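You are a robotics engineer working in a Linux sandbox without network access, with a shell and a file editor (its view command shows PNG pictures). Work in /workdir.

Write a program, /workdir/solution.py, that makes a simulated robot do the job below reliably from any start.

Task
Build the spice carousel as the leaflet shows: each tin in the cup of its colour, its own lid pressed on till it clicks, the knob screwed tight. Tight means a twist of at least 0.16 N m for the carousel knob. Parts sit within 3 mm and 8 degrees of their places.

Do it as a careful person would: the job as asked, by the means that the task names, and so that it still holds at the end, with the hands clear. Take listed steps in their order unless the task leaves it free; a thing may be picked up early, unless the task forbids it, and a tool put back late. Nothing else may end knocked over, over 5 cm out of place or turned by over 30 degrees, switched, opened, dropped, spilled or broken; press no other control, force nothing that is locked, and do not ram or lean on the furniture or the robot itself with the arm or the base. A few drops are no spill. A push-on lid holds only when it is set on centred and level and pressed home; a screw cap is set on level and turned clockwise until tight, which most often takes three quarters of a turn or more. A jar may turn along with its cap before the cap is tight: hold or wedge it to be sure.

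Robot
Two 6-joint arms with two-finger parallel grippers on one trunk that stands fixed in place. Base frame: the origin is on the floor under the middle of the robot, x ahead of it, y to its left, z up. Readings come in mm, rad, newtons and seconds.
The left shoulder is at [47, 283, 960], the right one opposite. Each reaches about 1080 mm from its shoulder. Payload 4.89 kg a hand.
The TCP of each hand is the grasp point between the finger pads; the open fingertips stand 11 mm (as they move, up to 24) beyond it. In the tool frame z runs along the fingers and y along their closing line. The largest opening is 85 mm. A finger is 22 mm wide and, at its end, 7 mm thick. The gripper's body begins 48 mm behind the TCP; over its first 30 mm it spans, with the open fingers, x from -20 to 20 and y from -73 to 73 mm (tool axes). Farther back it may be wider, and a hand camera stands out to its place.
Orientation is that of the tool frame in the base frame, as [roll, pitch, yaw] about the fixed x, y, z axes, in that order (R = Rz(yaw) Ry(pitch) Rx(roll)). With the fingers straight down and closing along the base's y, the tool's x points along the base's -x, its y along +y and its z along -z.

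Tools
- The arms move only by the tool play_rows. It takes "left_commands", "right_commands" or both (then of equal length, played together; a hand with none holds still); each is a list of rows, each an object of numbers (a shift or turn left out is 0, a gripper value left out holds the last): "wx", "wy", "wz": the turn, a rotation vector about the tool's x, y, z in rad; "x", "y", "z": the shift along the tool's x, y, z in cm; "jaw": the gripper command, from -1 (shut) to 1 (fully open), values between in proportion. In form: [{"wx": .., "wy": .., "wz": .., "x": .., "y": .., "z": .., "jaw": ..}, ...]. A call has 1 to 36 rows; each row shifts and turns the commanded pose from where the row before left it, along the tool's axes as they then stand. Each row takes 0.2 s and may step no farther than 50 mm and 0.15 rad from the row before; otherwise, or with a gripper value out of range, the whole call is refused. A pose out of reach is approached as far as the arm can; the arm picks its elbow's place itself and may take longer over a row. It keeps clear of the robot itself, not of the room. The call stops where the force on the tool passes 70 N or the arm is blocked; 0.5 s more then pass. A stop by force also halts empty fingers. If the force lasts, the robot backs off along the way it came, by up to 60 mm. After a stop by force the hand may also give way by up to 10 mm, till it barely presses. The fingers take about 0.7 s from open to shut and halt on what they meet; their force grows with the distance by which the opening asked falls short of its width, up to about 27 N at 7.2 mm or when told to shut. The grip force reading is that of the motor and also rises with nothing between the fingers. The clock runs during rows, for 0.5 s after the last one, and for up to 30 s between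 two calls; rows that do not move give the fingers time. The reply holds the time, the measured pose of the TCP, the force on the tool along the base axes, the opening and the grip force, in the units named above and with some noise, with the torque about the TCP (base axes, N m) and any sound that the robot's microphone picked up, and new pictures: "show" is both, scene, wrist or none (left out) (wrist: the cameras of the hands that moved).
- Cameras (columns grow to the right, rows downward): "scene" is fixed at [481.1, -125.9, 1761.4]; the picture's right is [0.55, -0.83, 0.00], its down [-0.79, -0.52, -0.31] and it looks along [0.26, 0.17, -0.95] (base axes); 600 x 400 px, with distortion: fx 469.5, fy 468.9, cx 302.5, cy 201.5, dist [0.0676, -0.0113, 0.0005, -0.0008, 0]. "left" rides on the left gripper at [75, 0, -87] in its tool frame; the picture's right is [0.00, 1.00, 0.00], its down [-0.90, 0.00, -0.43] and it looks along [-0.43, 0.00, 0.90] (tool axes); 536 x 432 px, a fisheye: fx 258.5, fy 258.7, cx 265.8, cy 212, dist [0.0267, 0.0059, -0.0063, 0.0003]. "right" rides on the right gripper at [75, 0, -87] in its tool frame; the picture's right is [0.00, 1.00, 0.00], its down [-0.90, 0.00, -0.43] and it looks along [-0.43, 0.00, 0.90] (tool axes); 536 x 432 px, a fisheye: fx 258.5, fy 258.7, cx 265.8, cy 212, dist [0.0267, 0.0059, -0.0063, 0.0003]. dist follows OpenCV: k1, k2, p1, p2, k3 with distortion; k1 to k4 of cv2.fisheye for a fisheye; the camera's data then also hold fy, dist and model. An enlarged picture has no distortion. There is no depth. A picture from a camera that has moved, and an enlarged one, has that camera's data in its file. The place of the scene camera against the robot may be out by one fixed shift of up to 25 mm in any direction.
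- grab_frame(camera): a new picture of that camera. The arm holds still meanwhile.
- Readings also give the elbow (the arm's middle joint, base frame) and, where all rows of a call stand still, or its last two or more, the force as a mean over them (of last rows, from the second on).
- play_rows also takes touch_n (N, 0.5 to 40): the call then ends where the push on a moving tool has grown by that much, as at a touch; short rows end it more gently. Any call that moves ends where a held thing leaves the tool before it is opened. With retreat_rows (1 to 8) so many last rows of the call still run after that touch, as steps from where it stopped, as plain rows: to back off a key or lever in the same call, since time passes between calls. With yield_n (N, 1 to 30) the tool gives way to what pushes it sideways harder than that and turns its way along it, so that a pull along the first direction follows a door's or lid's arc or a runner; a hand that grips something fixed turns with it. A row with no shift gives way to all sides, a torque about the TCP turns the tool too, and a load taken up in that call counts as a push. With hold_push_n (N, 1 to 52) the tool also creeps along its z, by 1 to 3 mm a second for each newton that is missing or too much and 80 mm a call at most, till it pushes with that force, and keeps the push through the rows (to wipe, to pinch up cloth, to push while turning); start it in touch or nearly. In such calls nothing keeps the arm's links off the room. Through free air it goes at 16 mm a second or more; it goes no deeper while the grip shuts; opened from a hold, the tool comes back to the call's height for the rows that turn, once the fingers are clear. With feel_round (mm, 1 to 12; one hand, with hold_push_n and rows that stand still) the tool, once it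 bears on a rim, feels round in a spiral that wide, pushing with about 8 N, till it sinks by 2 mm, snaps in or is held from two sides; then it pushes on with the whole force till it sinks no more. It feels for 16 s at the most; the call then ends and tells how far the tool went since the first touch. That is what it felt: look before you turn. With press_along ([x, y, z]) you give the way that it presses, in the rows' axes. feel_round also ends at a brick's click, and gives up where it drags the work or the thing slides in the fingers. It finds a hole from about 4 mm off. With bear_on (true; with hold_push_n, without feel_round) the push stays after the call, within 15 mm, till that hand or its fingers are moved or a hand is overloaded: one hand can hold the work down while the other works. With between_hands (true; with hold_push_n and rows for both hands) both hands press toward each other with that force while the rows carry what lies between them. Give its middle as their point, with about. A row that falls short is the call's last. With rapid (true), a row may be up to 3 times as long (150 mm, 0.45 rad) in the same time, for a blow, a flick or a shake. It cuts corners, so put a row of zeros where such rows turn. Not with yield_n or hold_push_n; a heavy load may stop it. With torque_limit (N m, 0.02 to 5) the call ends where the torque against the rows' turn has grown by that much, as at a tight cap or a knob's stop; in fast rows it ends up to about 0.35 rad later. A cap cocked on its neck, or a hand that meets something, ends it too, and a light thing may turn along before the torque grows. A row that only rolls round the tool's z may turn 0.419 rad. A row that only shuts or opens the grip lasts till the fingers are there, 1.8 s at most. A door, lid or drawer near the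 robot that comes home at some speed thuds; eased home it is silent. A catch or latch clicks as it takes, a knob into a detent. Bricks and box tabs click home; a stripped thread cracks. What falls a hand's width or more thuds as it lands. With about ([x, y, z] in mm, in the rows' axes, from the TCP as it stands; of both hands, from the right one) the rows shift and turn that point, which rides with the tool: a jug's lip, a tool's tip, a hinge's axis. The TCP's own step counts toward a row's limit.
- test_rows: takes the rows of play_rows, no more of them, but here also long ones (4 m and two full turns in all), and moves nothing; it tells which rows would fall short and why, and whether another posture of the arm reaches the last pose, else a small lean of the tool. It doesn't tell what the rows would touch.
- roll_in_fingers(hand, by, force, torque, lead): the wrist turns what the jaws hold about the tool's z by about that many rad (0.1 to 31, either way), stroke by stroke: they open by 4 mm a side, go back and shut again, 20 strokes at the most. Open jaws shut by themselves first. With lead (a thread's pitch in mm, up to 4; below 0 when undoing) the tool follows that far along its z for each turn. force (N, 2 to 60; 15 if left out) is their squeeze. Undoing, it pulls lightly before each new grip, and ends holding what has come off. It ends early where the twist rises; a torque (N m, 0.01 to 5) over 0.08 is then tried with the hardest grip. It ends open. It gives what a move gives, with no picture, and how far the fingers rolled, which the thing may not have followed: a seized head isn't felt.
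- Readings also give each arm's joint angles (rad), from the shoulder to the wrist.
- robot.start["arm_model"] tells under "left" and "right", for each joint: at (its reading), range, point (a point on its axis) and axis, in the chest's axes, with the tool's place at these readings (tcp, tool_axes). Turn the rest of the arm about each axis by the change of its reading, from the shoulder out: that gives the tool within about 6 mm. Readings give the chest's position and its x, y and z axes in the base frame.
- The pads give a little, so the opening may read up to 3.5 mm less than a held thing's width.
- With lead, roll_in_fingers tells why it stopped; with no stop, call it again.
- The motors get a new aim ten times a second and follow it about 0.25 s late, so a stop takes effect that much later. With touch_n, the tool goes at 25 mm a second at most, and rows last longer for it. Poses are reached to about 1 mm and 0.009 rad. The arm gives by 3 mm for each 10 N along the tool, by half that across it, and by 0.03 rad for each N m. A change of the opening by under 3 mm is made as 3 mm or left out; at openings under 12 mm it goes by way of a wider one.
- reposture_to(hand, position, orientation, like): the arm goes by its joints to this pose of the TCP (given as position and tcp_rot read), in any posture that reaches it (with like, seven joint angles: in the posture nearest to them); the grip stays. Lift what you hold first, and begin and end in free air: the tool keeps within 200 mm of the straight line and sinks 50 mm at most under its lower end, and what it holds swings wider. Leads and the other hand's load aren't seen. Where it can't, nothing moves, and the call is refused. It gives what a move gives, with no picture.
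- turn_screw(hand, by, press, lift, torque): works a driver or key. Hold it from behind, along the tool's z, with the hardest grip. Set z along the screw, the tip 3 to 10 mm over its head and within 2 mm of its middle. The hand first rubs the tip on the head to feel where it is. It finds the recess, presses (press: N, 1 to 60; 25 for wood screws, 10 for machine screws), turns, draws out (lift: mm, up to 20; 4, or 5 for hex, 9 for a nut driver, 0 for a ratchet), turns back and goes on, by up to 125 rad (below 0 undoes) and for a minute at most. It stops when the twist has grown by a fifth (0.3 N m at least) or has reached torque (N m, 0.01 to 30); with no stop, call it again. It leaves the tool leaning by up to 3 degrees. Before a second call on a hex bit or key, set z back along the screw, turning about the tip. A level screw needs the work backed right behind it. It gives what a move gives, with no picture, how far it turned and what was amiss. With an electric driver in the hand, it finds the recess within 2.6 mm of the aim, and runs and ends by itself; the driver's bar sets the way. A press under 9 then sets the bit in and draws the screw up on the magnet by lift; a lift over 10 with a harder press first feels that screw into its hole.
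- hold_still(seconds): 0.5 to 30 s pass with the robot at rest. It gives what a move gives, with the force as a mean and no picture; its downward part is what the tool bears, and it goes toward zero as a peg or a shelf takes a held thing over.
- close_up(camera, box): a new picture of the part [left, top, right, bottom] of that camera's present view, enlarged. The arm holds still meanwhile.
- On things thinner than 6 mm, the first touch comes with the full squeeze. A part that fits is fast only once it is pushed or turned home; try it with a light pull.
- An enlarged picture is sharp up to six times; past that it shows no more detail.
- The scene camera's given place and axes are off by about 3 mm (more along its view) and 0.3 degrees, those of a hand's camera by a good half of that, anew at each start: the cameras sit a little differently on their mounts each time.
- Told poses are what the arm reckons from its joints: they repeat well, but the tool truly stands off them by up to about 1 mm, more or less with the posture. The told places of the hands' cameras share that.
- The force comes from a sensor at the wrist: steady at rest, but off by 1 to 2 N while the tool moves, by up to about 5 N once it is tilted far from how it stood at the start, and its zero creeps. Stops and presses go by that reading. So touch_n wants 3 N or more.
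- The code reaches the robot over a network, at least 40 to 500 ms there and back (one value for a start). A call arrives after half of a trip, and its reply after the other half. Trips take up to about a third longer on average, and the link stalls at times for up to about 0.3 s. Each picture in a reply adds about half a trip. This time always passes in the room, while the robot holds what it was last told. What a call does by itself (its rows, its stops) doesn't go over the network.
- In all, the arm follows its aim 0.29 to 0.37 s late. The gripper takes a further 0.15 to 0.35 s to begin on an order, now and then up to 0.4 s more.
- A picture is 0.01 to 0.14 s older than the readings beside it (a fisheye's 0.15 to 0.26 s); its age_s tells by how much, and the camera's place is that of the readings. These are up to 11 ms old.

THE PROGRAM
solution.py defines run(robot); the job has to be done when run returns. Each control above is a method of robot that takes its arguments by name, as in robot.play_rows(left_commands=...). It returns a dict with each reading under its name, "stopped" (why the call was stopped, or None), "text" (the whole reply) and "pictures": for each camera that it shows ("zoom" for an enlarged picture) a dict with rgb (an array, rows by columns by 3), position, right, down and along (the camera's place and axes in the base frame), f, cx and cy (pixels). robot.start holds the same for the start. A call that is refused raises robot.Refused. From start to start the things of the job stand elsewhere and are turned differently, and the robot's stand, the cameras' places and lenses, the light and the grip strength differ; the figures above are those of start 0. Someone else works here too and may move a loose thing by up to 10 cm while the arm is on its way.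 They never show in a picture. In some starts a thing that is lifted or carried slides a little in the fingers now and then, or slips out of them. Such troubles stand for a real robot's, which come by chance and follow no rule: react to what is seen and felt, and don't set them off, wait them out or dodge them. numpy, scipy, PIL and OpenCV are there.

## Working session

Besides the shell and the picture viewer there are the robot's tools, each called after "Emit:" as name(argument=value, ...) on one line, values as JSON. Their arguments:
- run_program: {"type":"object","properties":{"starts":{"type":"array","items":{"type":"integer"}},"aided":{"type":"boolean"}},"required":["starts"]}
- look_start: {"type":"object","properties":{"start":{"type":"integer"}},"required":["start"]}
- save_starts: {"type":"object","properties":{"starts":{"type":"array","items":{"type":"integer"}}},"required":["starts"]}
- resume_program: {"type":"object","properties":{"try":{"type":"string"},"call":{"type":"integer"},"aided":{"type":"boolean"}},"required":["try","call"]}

Start 0 reads:
time_s: 0.0
left_position: [504.1, 244.9, 1031.8]
left_tcp_rot: [3.142, -0.002, 3.142]
left_force: [0.0, 0.0, 0.0]
left_wrist_torque: [0.0, 0.0, 0.0]
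left_finger_gap: 85.3
left_grasp_force: 0.0
left_joint angles: [0.091, -0.042, 0.0, 1.899, 1.855, 1.571, 0.091]
left_elbow: [41.9, 415.2, 1385.0]
right_position: [535.8, -163.5, 1012.0]
right_tcp_rot: [-3.141, 0.002, -3.142]
right_force: [0.0, 0.0, 0.0]
right_wrist_torque: [0.0, 0.0, 0.0]
right_finger_gap: 85.3
right_grasp_force: 0.0
right_joint angles: [0.244, 0.124, 0.0, 1.778, 1.904, 1.571, 0.244]
right_elbow: [109.8, -400.1, 1381.9]
chest position: [-0.2, 0.1, 960.0]
chest axes: [[1.0, 0.0, 0.0], [0.0, 1.0, 0.0], [0.0, 0.0, 1.0]]
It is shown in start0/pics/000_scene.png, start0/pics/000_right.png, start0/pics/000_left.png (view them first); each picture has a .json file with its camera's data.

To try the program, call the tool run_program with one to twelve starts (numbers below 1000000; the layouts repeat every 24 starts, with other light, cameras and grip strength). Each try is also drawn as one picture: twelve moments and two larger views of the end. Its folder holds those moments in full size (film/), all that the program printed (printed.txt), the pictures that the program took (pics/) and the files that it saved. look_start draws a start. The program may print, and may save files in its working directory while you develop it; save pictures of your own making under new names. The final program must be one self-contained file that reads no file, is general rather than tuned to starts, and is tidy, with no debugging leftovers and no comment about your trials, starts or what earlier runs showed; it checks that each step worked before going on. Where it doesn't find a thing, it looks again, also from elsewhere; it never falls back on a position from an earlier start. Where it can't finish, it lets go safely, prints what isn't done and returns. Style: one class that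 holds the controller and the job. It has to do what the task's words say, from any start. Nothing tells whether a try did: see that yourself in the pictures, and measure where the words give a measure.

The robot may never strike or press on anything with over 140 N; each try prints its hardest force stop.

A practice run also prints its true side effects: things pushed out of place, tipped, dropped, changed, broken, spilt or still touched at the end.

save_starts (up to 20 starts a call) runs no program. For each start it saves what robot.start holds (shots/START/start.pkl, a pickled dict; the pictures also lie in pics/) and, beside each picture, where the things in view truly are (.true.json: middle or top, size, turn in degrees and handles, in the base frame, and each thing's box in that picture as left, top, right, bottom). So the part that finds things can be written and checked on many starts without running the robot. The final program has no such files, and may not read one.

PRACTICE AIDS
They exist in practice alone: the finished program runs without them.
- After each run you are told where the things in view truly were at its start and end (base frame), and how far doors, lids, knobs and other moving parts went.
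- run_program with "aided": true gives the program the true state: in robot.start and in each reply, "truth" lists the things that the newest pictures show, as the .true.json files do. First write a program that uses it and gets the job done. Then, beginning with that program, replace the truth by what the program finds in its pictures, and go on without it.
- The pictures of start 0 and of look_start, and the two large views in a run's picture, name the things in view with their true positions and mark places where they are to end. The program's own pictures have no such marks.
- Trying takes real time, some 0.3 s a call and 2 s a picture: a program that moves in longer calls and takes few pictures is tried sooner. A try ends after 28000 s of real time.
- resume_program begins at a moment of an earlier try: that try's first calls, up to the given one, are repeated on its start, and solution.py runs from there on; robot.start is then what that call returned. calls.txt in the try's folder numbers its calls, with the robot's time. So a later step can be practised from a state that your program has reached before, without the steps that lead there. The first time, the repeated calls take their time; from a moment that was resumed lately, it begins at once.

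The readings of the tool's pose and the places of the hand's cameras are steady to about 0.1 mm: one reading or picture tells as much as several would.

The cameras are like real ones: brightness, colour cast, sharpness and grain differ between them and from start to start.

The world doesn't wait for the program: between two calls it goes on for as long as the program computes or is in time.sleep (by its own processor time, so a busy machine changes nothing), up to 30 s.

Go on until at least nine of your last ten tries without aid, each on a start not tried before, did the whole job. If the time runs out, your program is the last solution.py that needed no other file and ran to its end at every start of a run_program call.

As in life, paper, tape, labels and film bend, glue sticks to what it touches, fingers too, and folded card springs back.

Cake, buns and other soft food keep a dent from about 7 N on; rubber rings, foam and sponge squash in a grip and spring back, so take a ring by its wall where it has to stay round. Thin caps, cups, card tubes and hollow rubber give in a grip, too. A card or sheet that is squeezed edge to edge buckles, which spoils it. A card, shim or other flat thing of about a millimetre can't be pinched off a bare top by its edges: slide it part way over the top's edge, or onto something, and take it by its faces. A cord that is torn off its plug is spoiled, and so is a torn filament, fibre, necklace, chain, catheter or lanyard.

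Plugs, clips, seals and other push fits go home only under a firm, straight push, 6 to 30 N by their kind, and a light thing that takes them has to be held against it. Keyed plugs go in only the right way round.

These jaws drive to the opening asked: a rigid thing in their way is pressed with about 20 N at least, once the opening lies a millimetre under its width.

```bash
cd /workdir; ls -laR . | head -50; cat start0/pics/*.json; nproc; free -g; python3 -c "import cv2, scipy, numpy; print(cv2.__version__, scipy.__version__, numpy.__version__)"
```

```text
.:
total 16
drwxr-xr-x  4 agent agent 4096 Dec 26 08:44 .
drwxr-xr-x 22 root  root  4096 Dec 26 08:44 ..
drwxr-xr-x  2 agent agent 4096 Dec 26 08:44 pics
drwxr-xr-x  3 agent agent 4096 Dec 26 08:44 start0

./pics:
total 8
drwxr-xr-x 2 agent agent 4096 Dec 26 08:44 .
drwxr-xr-x 4 agent agent 4096 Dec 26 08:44 ..

./start0:
total 12
drwxr-xr-x 3 agent agent 4096 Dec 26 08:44 .
drwxr-xr-x 4 agent agent 4096 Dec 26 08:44 ..
drwxr-xr-x 2 agent agent 4096 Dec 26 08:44 pics

./start0/pics:
total 1016
drwxr-xr-x 2 agent agent   4096 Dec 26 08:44 .
drwxr-xr-x 3 agent agent   4096 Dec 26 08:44 ..
-rw-r--r-- 1 agent agent    267 Jan  1  1970 000_left.json
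-rw-r--r-- 1 agent agent 325922 Jan  1  1970 000_left.png
-rw-r--r-- 1 agent agent    271 Jan  1  1970 000_right.json
-rw-r--r-- 1 agent agent 329597 Jan  1  1970 000_right.png
-rw-r--r-- 1 agent agent    275 Jan  1  1970 000_scene.json
-rw-r--r-- 1 agent agent 358649 Jan  1  1970 000_scene.png
{"position": [429.1, 245.4, 1118.2], "right": [0.0017, 1.0, 0.0], "down": [0.9029, -0.0016, 0.4299], "along": [0.4299, -0.0007, -0.9029], "f": 258.5, "cx": 265.8, "cy": 212.0, "fy": 258.7, "dist": [0.0267, 0.0059, -0.0063, 0.0003], "model": "fisheye", "age_s": 0.213}{"position": [459.9, -163.9, 1100.0], "right": [0.0025, 1.0, 0.0006], "down": [0.9016, -0.0026, 0.4323], "along": [0.4323, -0.0006, -0.9016], "f": 258.5, "cx": 265.8, "cy": 212.0, "fy": 258.7, "dist": [0.0267, 0.0059, -0.0063, 0.0003], "model": "fisheye", "age_s": 0.186}{"position": [481.1, -125.9, 1761.4], "right": [0.5506, -0.8348, 0.0], "down": [-0.7941, -0.5237, -0.3084], "along": [0.2574, 0.1698, -0.9513], "f": 469.5, "cx": 302.5, "cy": 201.5, "fy": 468.9, "dist": [0.0676, -0.0113, 0.0005, -0.0008, 0], "model": "radial", "age_s": 0.05}2
               total        used        free      shared  buff/cache   available
Mem:               3           0           3           0           0           3
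Swap:              0           0           0
4.12.0 1.16.1 2.3.5
```

View /workdir/start0/pics/000_scene.png

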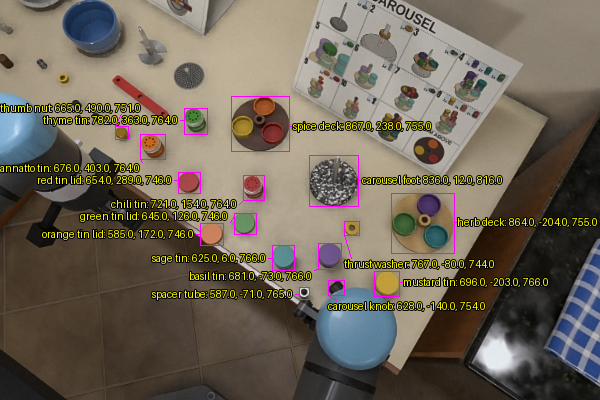

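View /workdir/start0/pics/000_right.png

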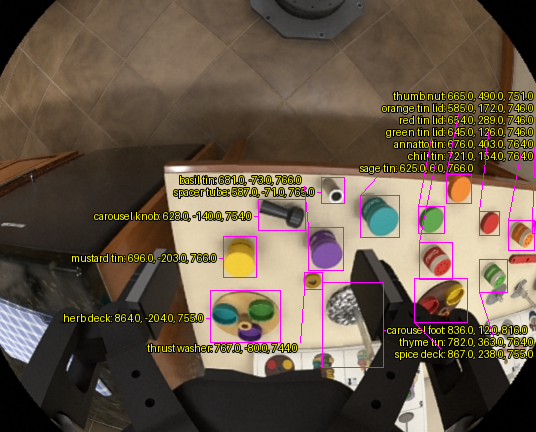

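View /workdir/start0/pics/000_left.png

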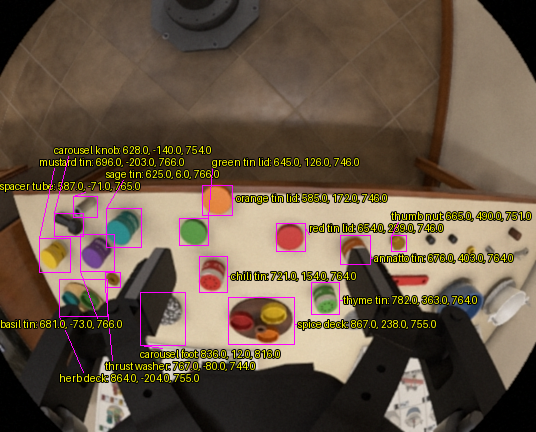

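Emit:
save_starts(starts=[0,1,2,3,4,5,6,7,8,9,10,11])

```text
shots/0: start.pkl, pics/000_scene.true.json, pics/000_right.true.json, pics/000_left.true.json
shots/1: start.pkl, pics/000_scene.true.json, pics/000_right.true.json, pics/000_left.true.json
shots/2: start.pkl, pics/000_scene.true.json, pics/000_right.true.json, pics/000_left.true.json
shots/3: start.pkl, pics/000_scene.true.json, pics/000_right.true.json, pics/000_left.true.json
shots/4: start.pkl, pics/000_scene.true.json, pics/000_right.true.json, pics/000_left.true.json
shots/5: start.pkl, pics/000_scene.true.json, pics/000_right.true.json, pics/000_left.true.json
shots/6: start.pkl, pics/000_scene.true.json, pics/000_right.true.json, pics/000_left.true.json
shots/7: start.pkl, pics/000_scene.true.json, pics/000_right.true.json, pics/000_left.true.json
shots/8: start.pkl, pics/000_scene.true.json, pics/000_right.true.json, pics/000_left.true.json
shots/9: start.pkl, pics/000_scene.true.json, pics/000_right.true.json, pics/000_left.true.json
shots/10: start.pkl, pics/000_scene.true.json, pics/000_right.true.json, pics/000_left.true.json
shots/11: start.pkl, pics/000_scene.true.json, pics/000_right.true.json, pics/000_left.true.json
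```

```bash
cd /workdir; cat > solution.py <<'EOF'
def run(robot):
    print({k:(v if k not in('pictures',) else list(v)) for k,v in robot.start.items()})
    for box in ([290,0,520,170],[295,0,395,70],[360,10,460,80],[420,40,520,110],[290,50,390,120],[345,70,445,140],[395,100,495,170],
       [220,85,320,155],[290,145,390,215],[380,185,480,255],[280,245,380,315],[170,165,270,235],[110,100,210,170]):
        r=robot.close_up(camera='scene',box=box)
    print({k:(v if k not in('pictures',) else {a:{c:(d if c!='rgb' else d.shape) for c,d in b.items()} for a,b in v.items()}) for k,v in r.items()})
EOF
```

```text
(no output)
```

Emit:
run_program(starts=[0], aided=true)

```text
start 0: the program ran to its end; ended at 4 s after 13 calls; force stops 0; side effects: none; picture: runs/002_start0/film.png
truly, at the start (base frame, mm): carousel foot middle [836.0, 12.0, 816.0], turned -63.0 degrees; thrust washer middle [767.0, -80.0, 744.0], turned 124.0 degrees; spacer tube middle [587.0, -71.0, 765.0], turned -125.0 degrees; herb deck middle [864.0, -204.0, 755.0], turned -139.0 degrees; thyme tin middle [782.0, 363.0, 764.0], turned -147.0 degrees; sage tin middle [625.0, 6.0, 766.0], turned -45.0 degrees; basil tin middle [681.0, -73.0, 766.0], turned -126.0 degrees; spice deck middle [867.0, 238.0, 755.0], turned -70.0 degrees; chili tin middle [721.0, 154.0, 764.0], turned 87.0 degrees; annatto tin middle [676.0, 403.0, 764.0], turned 84.0 degrees; mustard tin middle [696.0, -203.0, 766.0], turned 144.0 degrees; green tin lid middle [645.0, 126.0, 746.0], turned -141.0 degrees; red tin lid middle [654.0, 289.0, 746.0], turned -61.0 degrees; orange tin lid middle [585.0, 172.0, 746.0], turned -133.0 degrees; carousel knob middle [628.0, -140.0, 754.0],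 turned -107.0 degrees; thumb nut middle [665.0, 490.0, 751.0], turned -91.0 degrees
truly, at the end (base frame, mm): carousel foot middle [836.0, 12.0, 816.0], turned -63.0 degrees; thrust washer middle [767.0, -80.0, 744.0], turned 124.0 degrees; spacer tube middle [587.0, -71.0, 765.0], turned -125.0 degrees; herb deck middle [864.0, -204.0, 755.0], turned -139.0 degrees; thyme tin middle [782.0, 363.0, 764.0], turned -147.0 degrees; sage tin middle [625.0, 6.0, 766.0], turned -45.0 degrees; basil tin middle [681.0, -73.0, 766.0], turned -126.0 degrees; spice deck middle [867.0, 238.0, 755.0], turned -70.0 degrees; chili tin middle [721.0, 154.0, 764.0], turned 87.0 degrees; annatto tin middle [676.0, 403.0, 764.0], turned 84.0 degrees; mustard tin middle [696.0, -203.0, 766.0], turned 144.0 degrees; green tin lid middle [645.0, 126.0, 746.0], turned -141.0 degrees; red tin lid middle [654.0, 289.0, 746.0], turned -61.0 degrees; orange tin lid middle [585.0, 172.0, 746.0], turned -133.0 degrees; carousel knob middle [628.0, -140.0, 754.0], turned -107.0 degrees; thumb nut middle [665.0, 490.0, 751.0], turned -91.0 degrees
.0, 816.0], 'size': [112.0, 112.0, 152.0], 'yaw': -63.0, 'tilt': 0, 'foot_top_z': [740.0, 892.0]}, {'name': 'thrust washer', 'centre': [767.0, -80.0, 744.0], 'size': [32.0, 32.0, 9.0], 'yaw': 124.0, 'tilt': 0, 'foot_top_z': [740.0, 749.0]}, {'name': 'spacer tube', 'centre': [587.0, -71.0, 765.0], 'size': [20.0, 20.0, 50.0], 'yaw': -125.0, 'tilt': 0, 'foot_top_z': [740.0, 790.0]}, {'name': 'herb deck', 'centre': [864.0, -204.0, 755.0], 'size': [138.0, 138.0, 30.0], 'yaw': -139.0, 'tilt': 0, 'foot_top_z': [740.0, 770.0]}, {'name': 'thyme tin', 'centre': [782.0, 363.0, 764.0], 'size': [43.0, 43.0, 48.0], 'yaw': -147.0, 'tilt': 0, 'foot_top_z': [740.0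, 788.0]}, {'name': 'sage tin', 'centre': [625.0, 6.0, 766.0], 'size': [47.0, 47.0, 52.0], 'yaw': -45.0, 'tilt': 0, 'foot_top_z': [740.0, 792.0]}, {'name': 'basil tin', 'centre': [681.0, -73.0, 766.0], 'size': [47.0, 47.0, 52.0], 'yaw': -126.0, 'tilt': 0, 'foot_top_z': [740.0, 792.0]}, {'name': 'spice deck', 'centre': [867.0, 238.0, 755.0], 'size': [138.0, 138.0, 30.0], 'yaw': -70.0, 'tilt': 0, 'foot_top_z': [740.0, 770.0]}, {'name': 'chili tin', 'centre': [721.0, 154.0, 764.0], 'size': [43.0, 43.0, 48.0], 'yaw': 87.0, 'tilt': 0, 'foot_top_z': [740.0, 788.0]}, {'name': 'annatto tin', 'centre': [676.0, 403.0, 764.0], 'size': [43.0, 43.0, 48.0], 'yaw': 84.0, 'tilt': 0, 'foot_top_z': [740.0, 788.0]}, {'name': 'mustard tin', 'centre': [696.0, -203.0, 766.0], 'size': [47.0, 47.0, 52.0], 'yaw': 144.0, 'tilt': 0, 'foot_top_z': [740.0, 792.0]}, {'name': 'green tin lid', 'centre': [645.0, 126.0, 746.0], 'size': [47.0, 47.0, 13.0], 'yaw': -141.0, 'tilt': 0, 'foot_top_z': [740.0, 753.0]}, {'name': 'red tin lid', 'centre': [654.0, 289.0, 746.0], 'size': [47.0, 47.0, 13.0], 'yaw': -61.0, 'tilt': 0, 'foot_top_z': [740.0, 753.0]}, {'name': 'orange tin lid', 'centre': [585.0, 172.0, 746.0], 'size': [47.0, 47.0, 13.0], 'yaw': -133.0, 'tilt': 0, 'foot_top_z': [740.0, 753.0]}, {'name': 'carousel knob', 'centre': [628.0, -140.0, 754.0], 'size': [32.0, 32.0, 64.0], 'yaw': -107.0, 'tilt': 83, 'foot_top_z': [734.0, 774.0]}, {'name': 'thumb nut', 'centre': [665.0, 490.0, 751.0], 'size': [27.0, 27.0, 22.0], 'yaw': -91.0, 'tilt': 0, 'foot_top_z': [740.0, 762.0]}], 'pictures': {'zoom': {'position': array([ 481.1, -125.9, 1761.4]), 'right': array([ 0.5506, -0.8348,  0.    ]), 'down': array([-0.7941, -0.5237, -0.3084]), 'along': array([ 0.2574,  0.1698, -0.9513]), 'f': 2661.3, 'cx': 1099.6, 'cy': 572.7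, 'age_s': 0.04, 'rgb': (396, 600, 3)}}}
```

```bash
cd /workdir; ls -R runs | head -80; cat runs/002_start0/calls.txt; head -c 6000 runs/002_start0/printed.txt; echo; cat shots/0/pics/000_scene.true.json
```

```text
runs:
002_start0

runs/002_start0:
calls.txt
film
film.png
pics
printed.txt
solution.py

runs/002_start0/film:
00_0s.png
01_0s.png
02_0s.png
03_0s.png
04_0s.png
05_0s.png
06_4s.png
07_4s.png
08_4s.png
09_4s.png
10_4s.png
11_4s.png

runs/002_start0/pics:
000_left.json
000_left.png
000_right.json
000_right.png
000_scene.json
000_scene.png
001_zoom.json
001_zoom.png
002_zoom.json
002_zoom.png
003_zoom.json
003_zoom.png
004_zoom.json
004_zoom.png
005_zoom.json
005_zoom.png
006_zoom.json
006_zoom.png
007_zoom.json
007_zoom.png
008_zoom.json
008_zoom.png
009_zoom.json
009_zoom.png
010_zoom.json
010_zoom.png
011_zoom.json
011_zoom.png
012_zoom.json
012_zoom.png
013_zoom.json
013_zoom.png
1 0.1 s close_up
2 0.4 s close_up
3 0.8 s close_up
4 1.1 s close_up
5 1.4 s close_up
6 1.7 s close_up
7 2.0 s close_up
8 2.4 s close_up
9 2.7 s close_up
10 3.1 s close_up
11 3.4 s close_up
12 3.8 s close_up
13 4.1 s close_up
{'stopped': None, 'text': 'time_s: 0.0\nleft_position: [504.1, 244.9, 1031.8]\nleft_tcp_rot: [3.142, -0.002, 3.142]\nleft_force: [0.0, 0.0, 0.0]\nleft_wrist_torque: [0.0, 0.0, 0.0]\nleft_finger_gap: 85.3\nleft_grasp_force: 0.0\nleft_joint angles: [0.091, -0.042, 0.0, 1.899, 1.855, 1.571, 0.091]\nleft_elbow: [41.9, 415.2, 1385.0]\nright_position: [535.8, -163.5, 1012.0]\nright_tcp_rot: [-3.141, 0.002, -3.142]\nright_force: [0.0, 0.0, 0.0]\nright_wrist_torque: [0.0, 0.0, 0.0]\nright_finger_gap: 85.3\nright_grasp_force: 0.0\nright_joint angles: [0.244, 0.124, 0.0, 1.778, 1.904, 1.571, 0.244]\nright_elbow: [109.8, -400.1, 1381.9]\nchest position: [-0.2, 0.1, 960.0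]\nchest axes: [[1.0, 0.0, 0.0], [0.0, 1.0, 0.0], [0.0, 0.0, 1.0]]', 'time_s': 0.0, 'left_position': [504.1, 244.9, 1031.8], 'left_tcp_rot': [3.142, -0.002, 3.142], 'left_force': [0.0, 0.0, 0.0], 'left_wrist_torque': [0.0, 0.0, 0.0], 'left_finger_gap': 85.3, 'left_grasp_force': 0.0, 'left_joint angles': [0.091, -0.042, 0.0, 1.899, 1.855, 1.571, 0.091], 'left_elbow': [41.9, 415.2, 1385.0], 'right_position': [535.8, -163.5, 1012.0], 'right_tcp_rot': [-3.141, 0.002, -3.142], 'right_force': [0.0, 0.0, 0.0], 'right_wrist_torque': [0.0, 0.0, 0.0], 'right_finger_gap': 85.3, 'right_grasp_force': 0.0, 'right_joint angles': [0.244, 0.124, 0.0, 1.778, 1.904, 1.571, 0.244], 'right_elbow': [109.8, -400.1, 1381.9], 'chest position': [-0.2, 0.1, 960.0], 'chest axes': [[1.0, 0.0, 0.0], [0.0, 1.0, 0.0], [0.0, 0.0, 1.0]], 'truth': [{'name': 'carousel foot', 'centre': [836.0, 12.0, 816.0], 'size': [112.0, 112.0, 152.0], 'yaw': -63.0, 'tilt': 0, 'foot_top_z': [740.0, 892.0]}, {'name': 'thrust washer', 'centre': [767.0, -80.0, 744.0], 'size': [32.0, 32.0, 9.0], 'yaw': 124.0, 'tilt': 0, 'foot_top_z': [740.0, 749.0]}, {'name': 'spacer tube', 'centre': [587.0, -71.0, 765.0], 'size': [20.0, 20.0, 50.0], 'yaw': -125.0, 'tilt': 0, 'foot_top_z': [740.0, 790.0]}, {'name': 'herb deck', 'centre': [864.0, -204.0, 755.0], 'size': [138.0, 138.0, 30.0], 'yaw': -139.0, 'tilt': 0, 'foot_top_z': [740.0, 770.0]}, {'name': 'thyme tin', 'centre': [782.0, 363.0, 764.0], 'size': [43.0, 43.0, 48.0], 'yaw': -147.0, 'tilt': 0, 'foot_top_z': [740.0, 788.0]}, {'name': 'sage tin', 'centre': [625.0, 6.0, 766.0], 'size': [47.0, 47.0, 52.0], 'yaw': -45.0, 'tilt': 0, 'foot_top_z': [740.0, 792.0]}, {'name': 'basil tin', 'centre': [681.0, -73.0, 766.0], 'size': [47.0, 47.0, 52.0], 'yaw': -126.0, 'tilt': 0, 'foot_top_z': [740.0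, 792.0]}, {'name': 'spice deck', 'centre': [867.0, 238.0, 755.0], 'size': [138.0, 138.0, 30.0], 'yaw': -70.0, 'tilt': 0, 'foot_top_z': [740.0, 770.0]}, {'name': 'chili tin', 'centre': [721.0, 154.0, 764.0], 'size': [43.0, 43.0, 48.0], 'yaw': 87.0, 'tilt': 0, 'foot_top_z': [740.0, 788.0]}, {'name': 'annatto tin', 'centre': [676.0, 403.0, 764.0], 'size': [43.0, 43.0, 48.0], 'yaw': 84.0, 'tilt': 0, 'foot_top_z': [740.0, 788.0]}, {'name': 'mustard tin', 'centre': [696.0, -203.0, 766.0], 'size': [47.0, 47.0, 52.0], 'yaw': 144.0, 'tilt': 0, 'foot_top_z': [740.0, 792.0]}, {'name': 'green tin lid', 'centre': [645.0, 126.0, 746.0], 'size': [47.0, 47.0, 13.0], 'yaw': -141.0, 'tilt': 0, 'foot_top_z': [740.0, 753.0]}, {'name': 'red tin lid', 'centre': [654.0, 289.0, 746.0], 'size': [47.0, 47.0, 13.0], 'yaw': -61.0, 'tilt': 0, 'foot_top_z': [740.0, 753.0]}, {'name': 'orange tin lid', 'centre': [585.0, 172.0, 746.0], 'size': [47.0, 47.0, 13.0], 'yaw': -133.0, 'tilt': 0, 'foot_top_z': [740.0, 753.0]}, {'name': 'carousel knob', 'centre': [628.0, -140.0, 754.0], 'size': [32.0, 32.0, 64.0], 'yaw': -107.0, 'tilt': 83, 'foot_top_z': [734.0, 774.0]}, {'name': 'thumb nut', 'centre': [665.0, 490.0, 751.0], 'size': [27.0, 27.0, 22.0], 'yaw': -91.0, 'tilt': 0, 'foot_top_z': [740.0, 762.0]}], 'pictures': ['scene', 'right', 'left'], 'arm_model': {'left': {'at': [0.09076, -0.04154, 0.0, 1.89874, 1.85616, 1.57027, 0.09076], 'range': [[-2.96706, 2.96706], [-1.65806, 1.95477], [0.0, 0.0], [0.03491, 2.86234], [-1.15192, 4.76475], [-2.96706, 2.96706], [-3.05433, 3.05433]], 'point': [[60.0, 420.0, 0.0], [47.5, 282.6, 0.0], [47.5, 282.6, 0.0], [41.8, 414.6, 424.6], [416.3, 380.5, 313.9], [404.8, 254.1, 313.9], [504.2, 245.0, 213.8]], 'axis': [[0.0, 0.0, -1.0], [0.0906, 0.9959, 0.0], [0.0, 0.0, 0.0], [0.0906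, 0.9959, 0.0], [-0.0906, -0.9959, 0.0], [0.9959, -0.0906, -0.0011], [0.0012, 0.0005, 1.0]], 'slides': [False, False, False, False, False, False, False], 'tcp': [504.1, 244.9, 71.7], 'tool_axes': [[-1.0, 0.0, 0.0012], [0.0, 1.0, -0.0005], [-0.0012, -0.0005, -1.0]]}, 'right': {'at': [0.244, 0.12462, 0.0, 1.77849, 1.90433, 1.57097, 0.24452], 'range': [[-2.96706, 2.96706], [-1.65806, 1.95477], [0.0, 0.0], [0.03491, 2.86234], [-1.15192, 4.76475], [-2.96706, 2.96706], [-3.05433, 3.05433]], 'point': [[60.0, -420.0, 0.0], [26.7, -286.1, 0.0], [26.7, -286.1, 0.0], [109.6, -400.4, 421.7], [469.2, -310.9, 293.9], [438.5, -187.7, 293.9], [535.6, -163.5, 194.0]], 'axis': [[0.0, 0.0, 1.0], [-0.2416, 0.9704, 0.0], [0.0, 0.0, 0.0], [-0.2416, 0.9704, 0.0], [0.2416, -0.9704, 0.0], [-0.9704, -0.2416, -0.0013], [0.0013, 0.0002, -1.0]], 'slides': [False, False, False, False, False, False, False], 'tcp': [535.8, -163.5, 51.9], 'tool_axes': [[-1.0, 0.0005, -0.0013], [0.0005, 1.0, 0.0002], [0.0013, 0.0002, -1.0]]}}}
{'stopped': None, 'text': '5.67 times; it has an f, cx and cy of its own', '5.67 times; it has an f, cx and cy of its own': '', 'truth': [{'name': 'carousel foot', 'centre': [836.0, 12.0, 816.0], 'size': [112.0, 112.0, 152.0], 'yaw': -63.0, 'tilt': 0, 'foot_top_z': [740.0, 892.0]}, {'name': 'thrust washer', 'centre': [767.0, -80.0, 744.0], 'size': [32.0, 32.0, 9.0], 'yaw': 124.0, 'tilt': 0, 'foot_top_z': [740.0, 749.0]}, {'name': 'spacer tube', 'centre': [587.0, -71.0, 765.0], 'size': [20.0, 20.0, 50.0], 'yaw': -125.0, 'tilt': 0, 'foot_top_z': [740.0, 790.0]}, {'name': 'herb deck', 'centre': [864.0, -204.0, 755.0], 'size': [138.0, 138.0, 30.0], 'yaw': -139.0, 'tilt': 0, 'foot_top_z': [740.0, 770.0]}, {'name
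{"time_s": 0.0, "things": [{"name": "carousel foot", "centre": [836.0, 12.0, 816.0], "size": [112.0, 112.0, 152.0], "yaw": -63.0, "tilt": 0, "foot_top_z": [740.0, 892.0], "box": [309, 155, 358, 206]}, {"name": "thrust washer", "centre": [767.0, -80.0, 744.0], "size": [32.0, 32.0, 9.0], "yaw": 124.0, "tilt": 0, "foot_top_z": [740.0, 749.0], "box": [344, 221, 359, 235]}, {"name": "spacer tube", "centre": [587.0, -71.0, 765.0], "size": [20.0, 20.0, 50.0], "yaw": -125.0, "tilt": 0, "foot_top_z": [740.0, 790.0], "box": [299, 287, 309, 299]}, {"name": "herb deck", "centre": [864.0, -204.0, 755.0], "size": [138.0, 138.0, 30.0], "yaw": -139.0, "tilt": 0, "foot_top_z": [740.0, 770.0], "box": [391, 193, 454, 253]}, {"name": "thyme tin", "centre": [782.0, 363.0, 764.0], "size": [43.0, 43.0, 48.0], "yaw": -147.0, "tilt": 0, "foot_top_z": [740.0, 788.0], "box": [184, 108, 207, 134]}, {"name": "sage tin", "centre": [625.0, 6.0, 766.0], "size": [47.0, 47.0, 52.0], "yaw": -45.0, "tilt": 0, "foot_top_z": [740.0, 792.0], "box": [272, 245, 294, 270]}, {"name": "basil tin", "centre": [681.0, -73.0, 766.0], "size": [47.0, 47.0, 52.0], "yaw": -126.0, "tilt": 0, "foot_top_z": [740.0, 792.0], "box": [318, 243, 341, 269]}, {"name": "spice deck", "centre": [867.0, 238.0, 755.0], "size": [138.0, 138.0, 30.0], "yaw": -70.0, "tilt": 0, "foot_top_z": [740.0, 770.0], "box": [231, 96, 289, 151]}, {"name": "chili tin", "centre": [721.0, 154.0, 764.0], "size": [43.0, 43.0, 48.0], "yaw": 87.0, "tilt": 0, "foot_top_z": [740.0, 788.0], "box": [243, 175, 264, 200]}, {"name": "annatto tin", "centre": [676.0, 403.0, 764.0], "size": [43.0, 43.0, 48.0], "yaw": 84.0, "tilt": 0, "foot_top_z": [740.0, 788.0], "box": [140, 134, 165, 159]}, {"name": "mustard tin", "centre": [696.0, -203.0, 766.0], "size": [47.0, 47.0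, 52.0], "yaw": 144.0, "tilt": 0, "foot_top_z": [740.0, 792.0], "box": [374, 271, 399, 296]}, {"name": "green tin lid", "centre": [645.0, 126.0, 746.0], "size": [47.0, 47.0, 13.0], "yaw": -141.0, "tilt": 0, "foot_top_z": [740.0, 753.0], "box": [234, 213, 256, 234]}, {"name": "red tin lid", "centre": [654.0, 289.0, 746.0], "size": [47.0, 47.0, 13.0], "yaw": -61.0, "tilt": 0, "foot_top_z": [740.0, 753.0], "box": [178, 172, 200, 193]}, {"name": "orange tin lid", "centre": [585.0, 172.0, 746.0], "size": [47.0, 47.0, 13.0], "yaw": -133.0, "tilt": 0, "foot_top_z": [740.0, 753.0], "box": [200, 223, 223, 245]}, {"name": "carousel knob", "centre": [628.0, -140.0, 754.0], "size": [32.0, 32.0, 64.0], "yaw": -107.0, "tilt": 83, "foot_top_z": [734.0, 774.0], "box": [328, 280, 344, 295]}, {"name": "thumb nut", "centre": [665.0, 490.0, 751.0], "size": [27.0, 27.0, 22.0], "yaw": -91.0, "tilt": 0, "foot_top_z": [740.0, 762.0], "box": [115, 126, 128, 139]}]}
```

View /workdir/runs/002_start0/film.png

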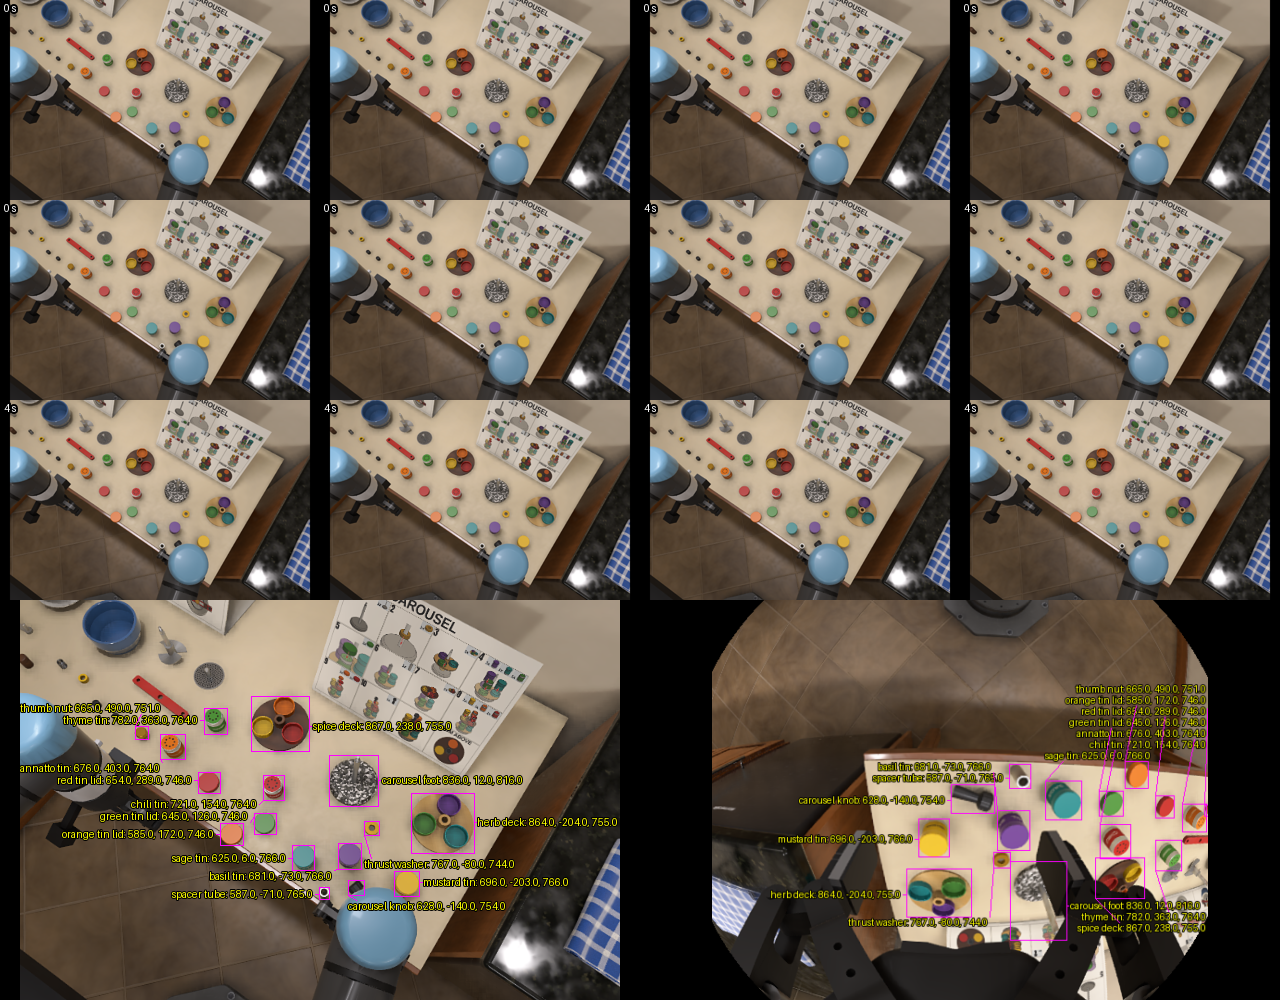

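View /workdir/runs/002_start0/pics/001_zoom.png

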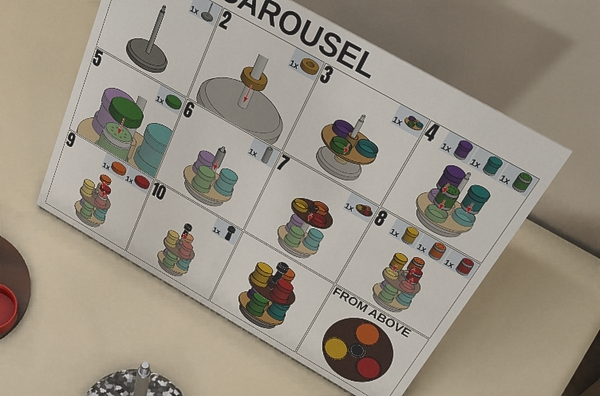

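```bash
cd /workdir; cat > mont.py <<'EOF'
import sys, cv2, numpy as np
def mont(files,out,cols=2,w=None):
    ims=[cv2.imread(f) if isinstance(f,str) else f for f in files]
    if w: ims=[cv2.resize(i,(w,int(i.shape[0]*w/i.shape[1])),interpolation=cv2.INTER_AREA if i.shape[1]>w else cv2.INTER_CUBIC) for i in ims]
    H=max(i.shape[0] for i in ims);W=max(i.shape[1] for i in ims)
    rows=(len(ims)+cols-1)//cols
    M=np.zeros((rows*H,cols*W,3),np.uint8)
    for k,i in enumerate(ims):
        M[k//cols*H:k//cols*H+i.shape[0],k%cols*W:k%cols*W+i.shape[1]]=i
    cv2.imwrite(out,M)
if __name__=='__main__':
    mont(sys.argv[4:],sys.argv[1],int(sys.argv[2]),int(sys.argv[3]) or None)
EOF
python3 mont.py pics/m1.png 2 0 runs/002_start0/pics/00[2-7]_zoom.png;python3 mont.py pics/m2.png 2 0 runs/002_start0/pics/00[89]_zoom.png runs/002_start0/pics/01?_zoom.png
```

```text
(no output)
```

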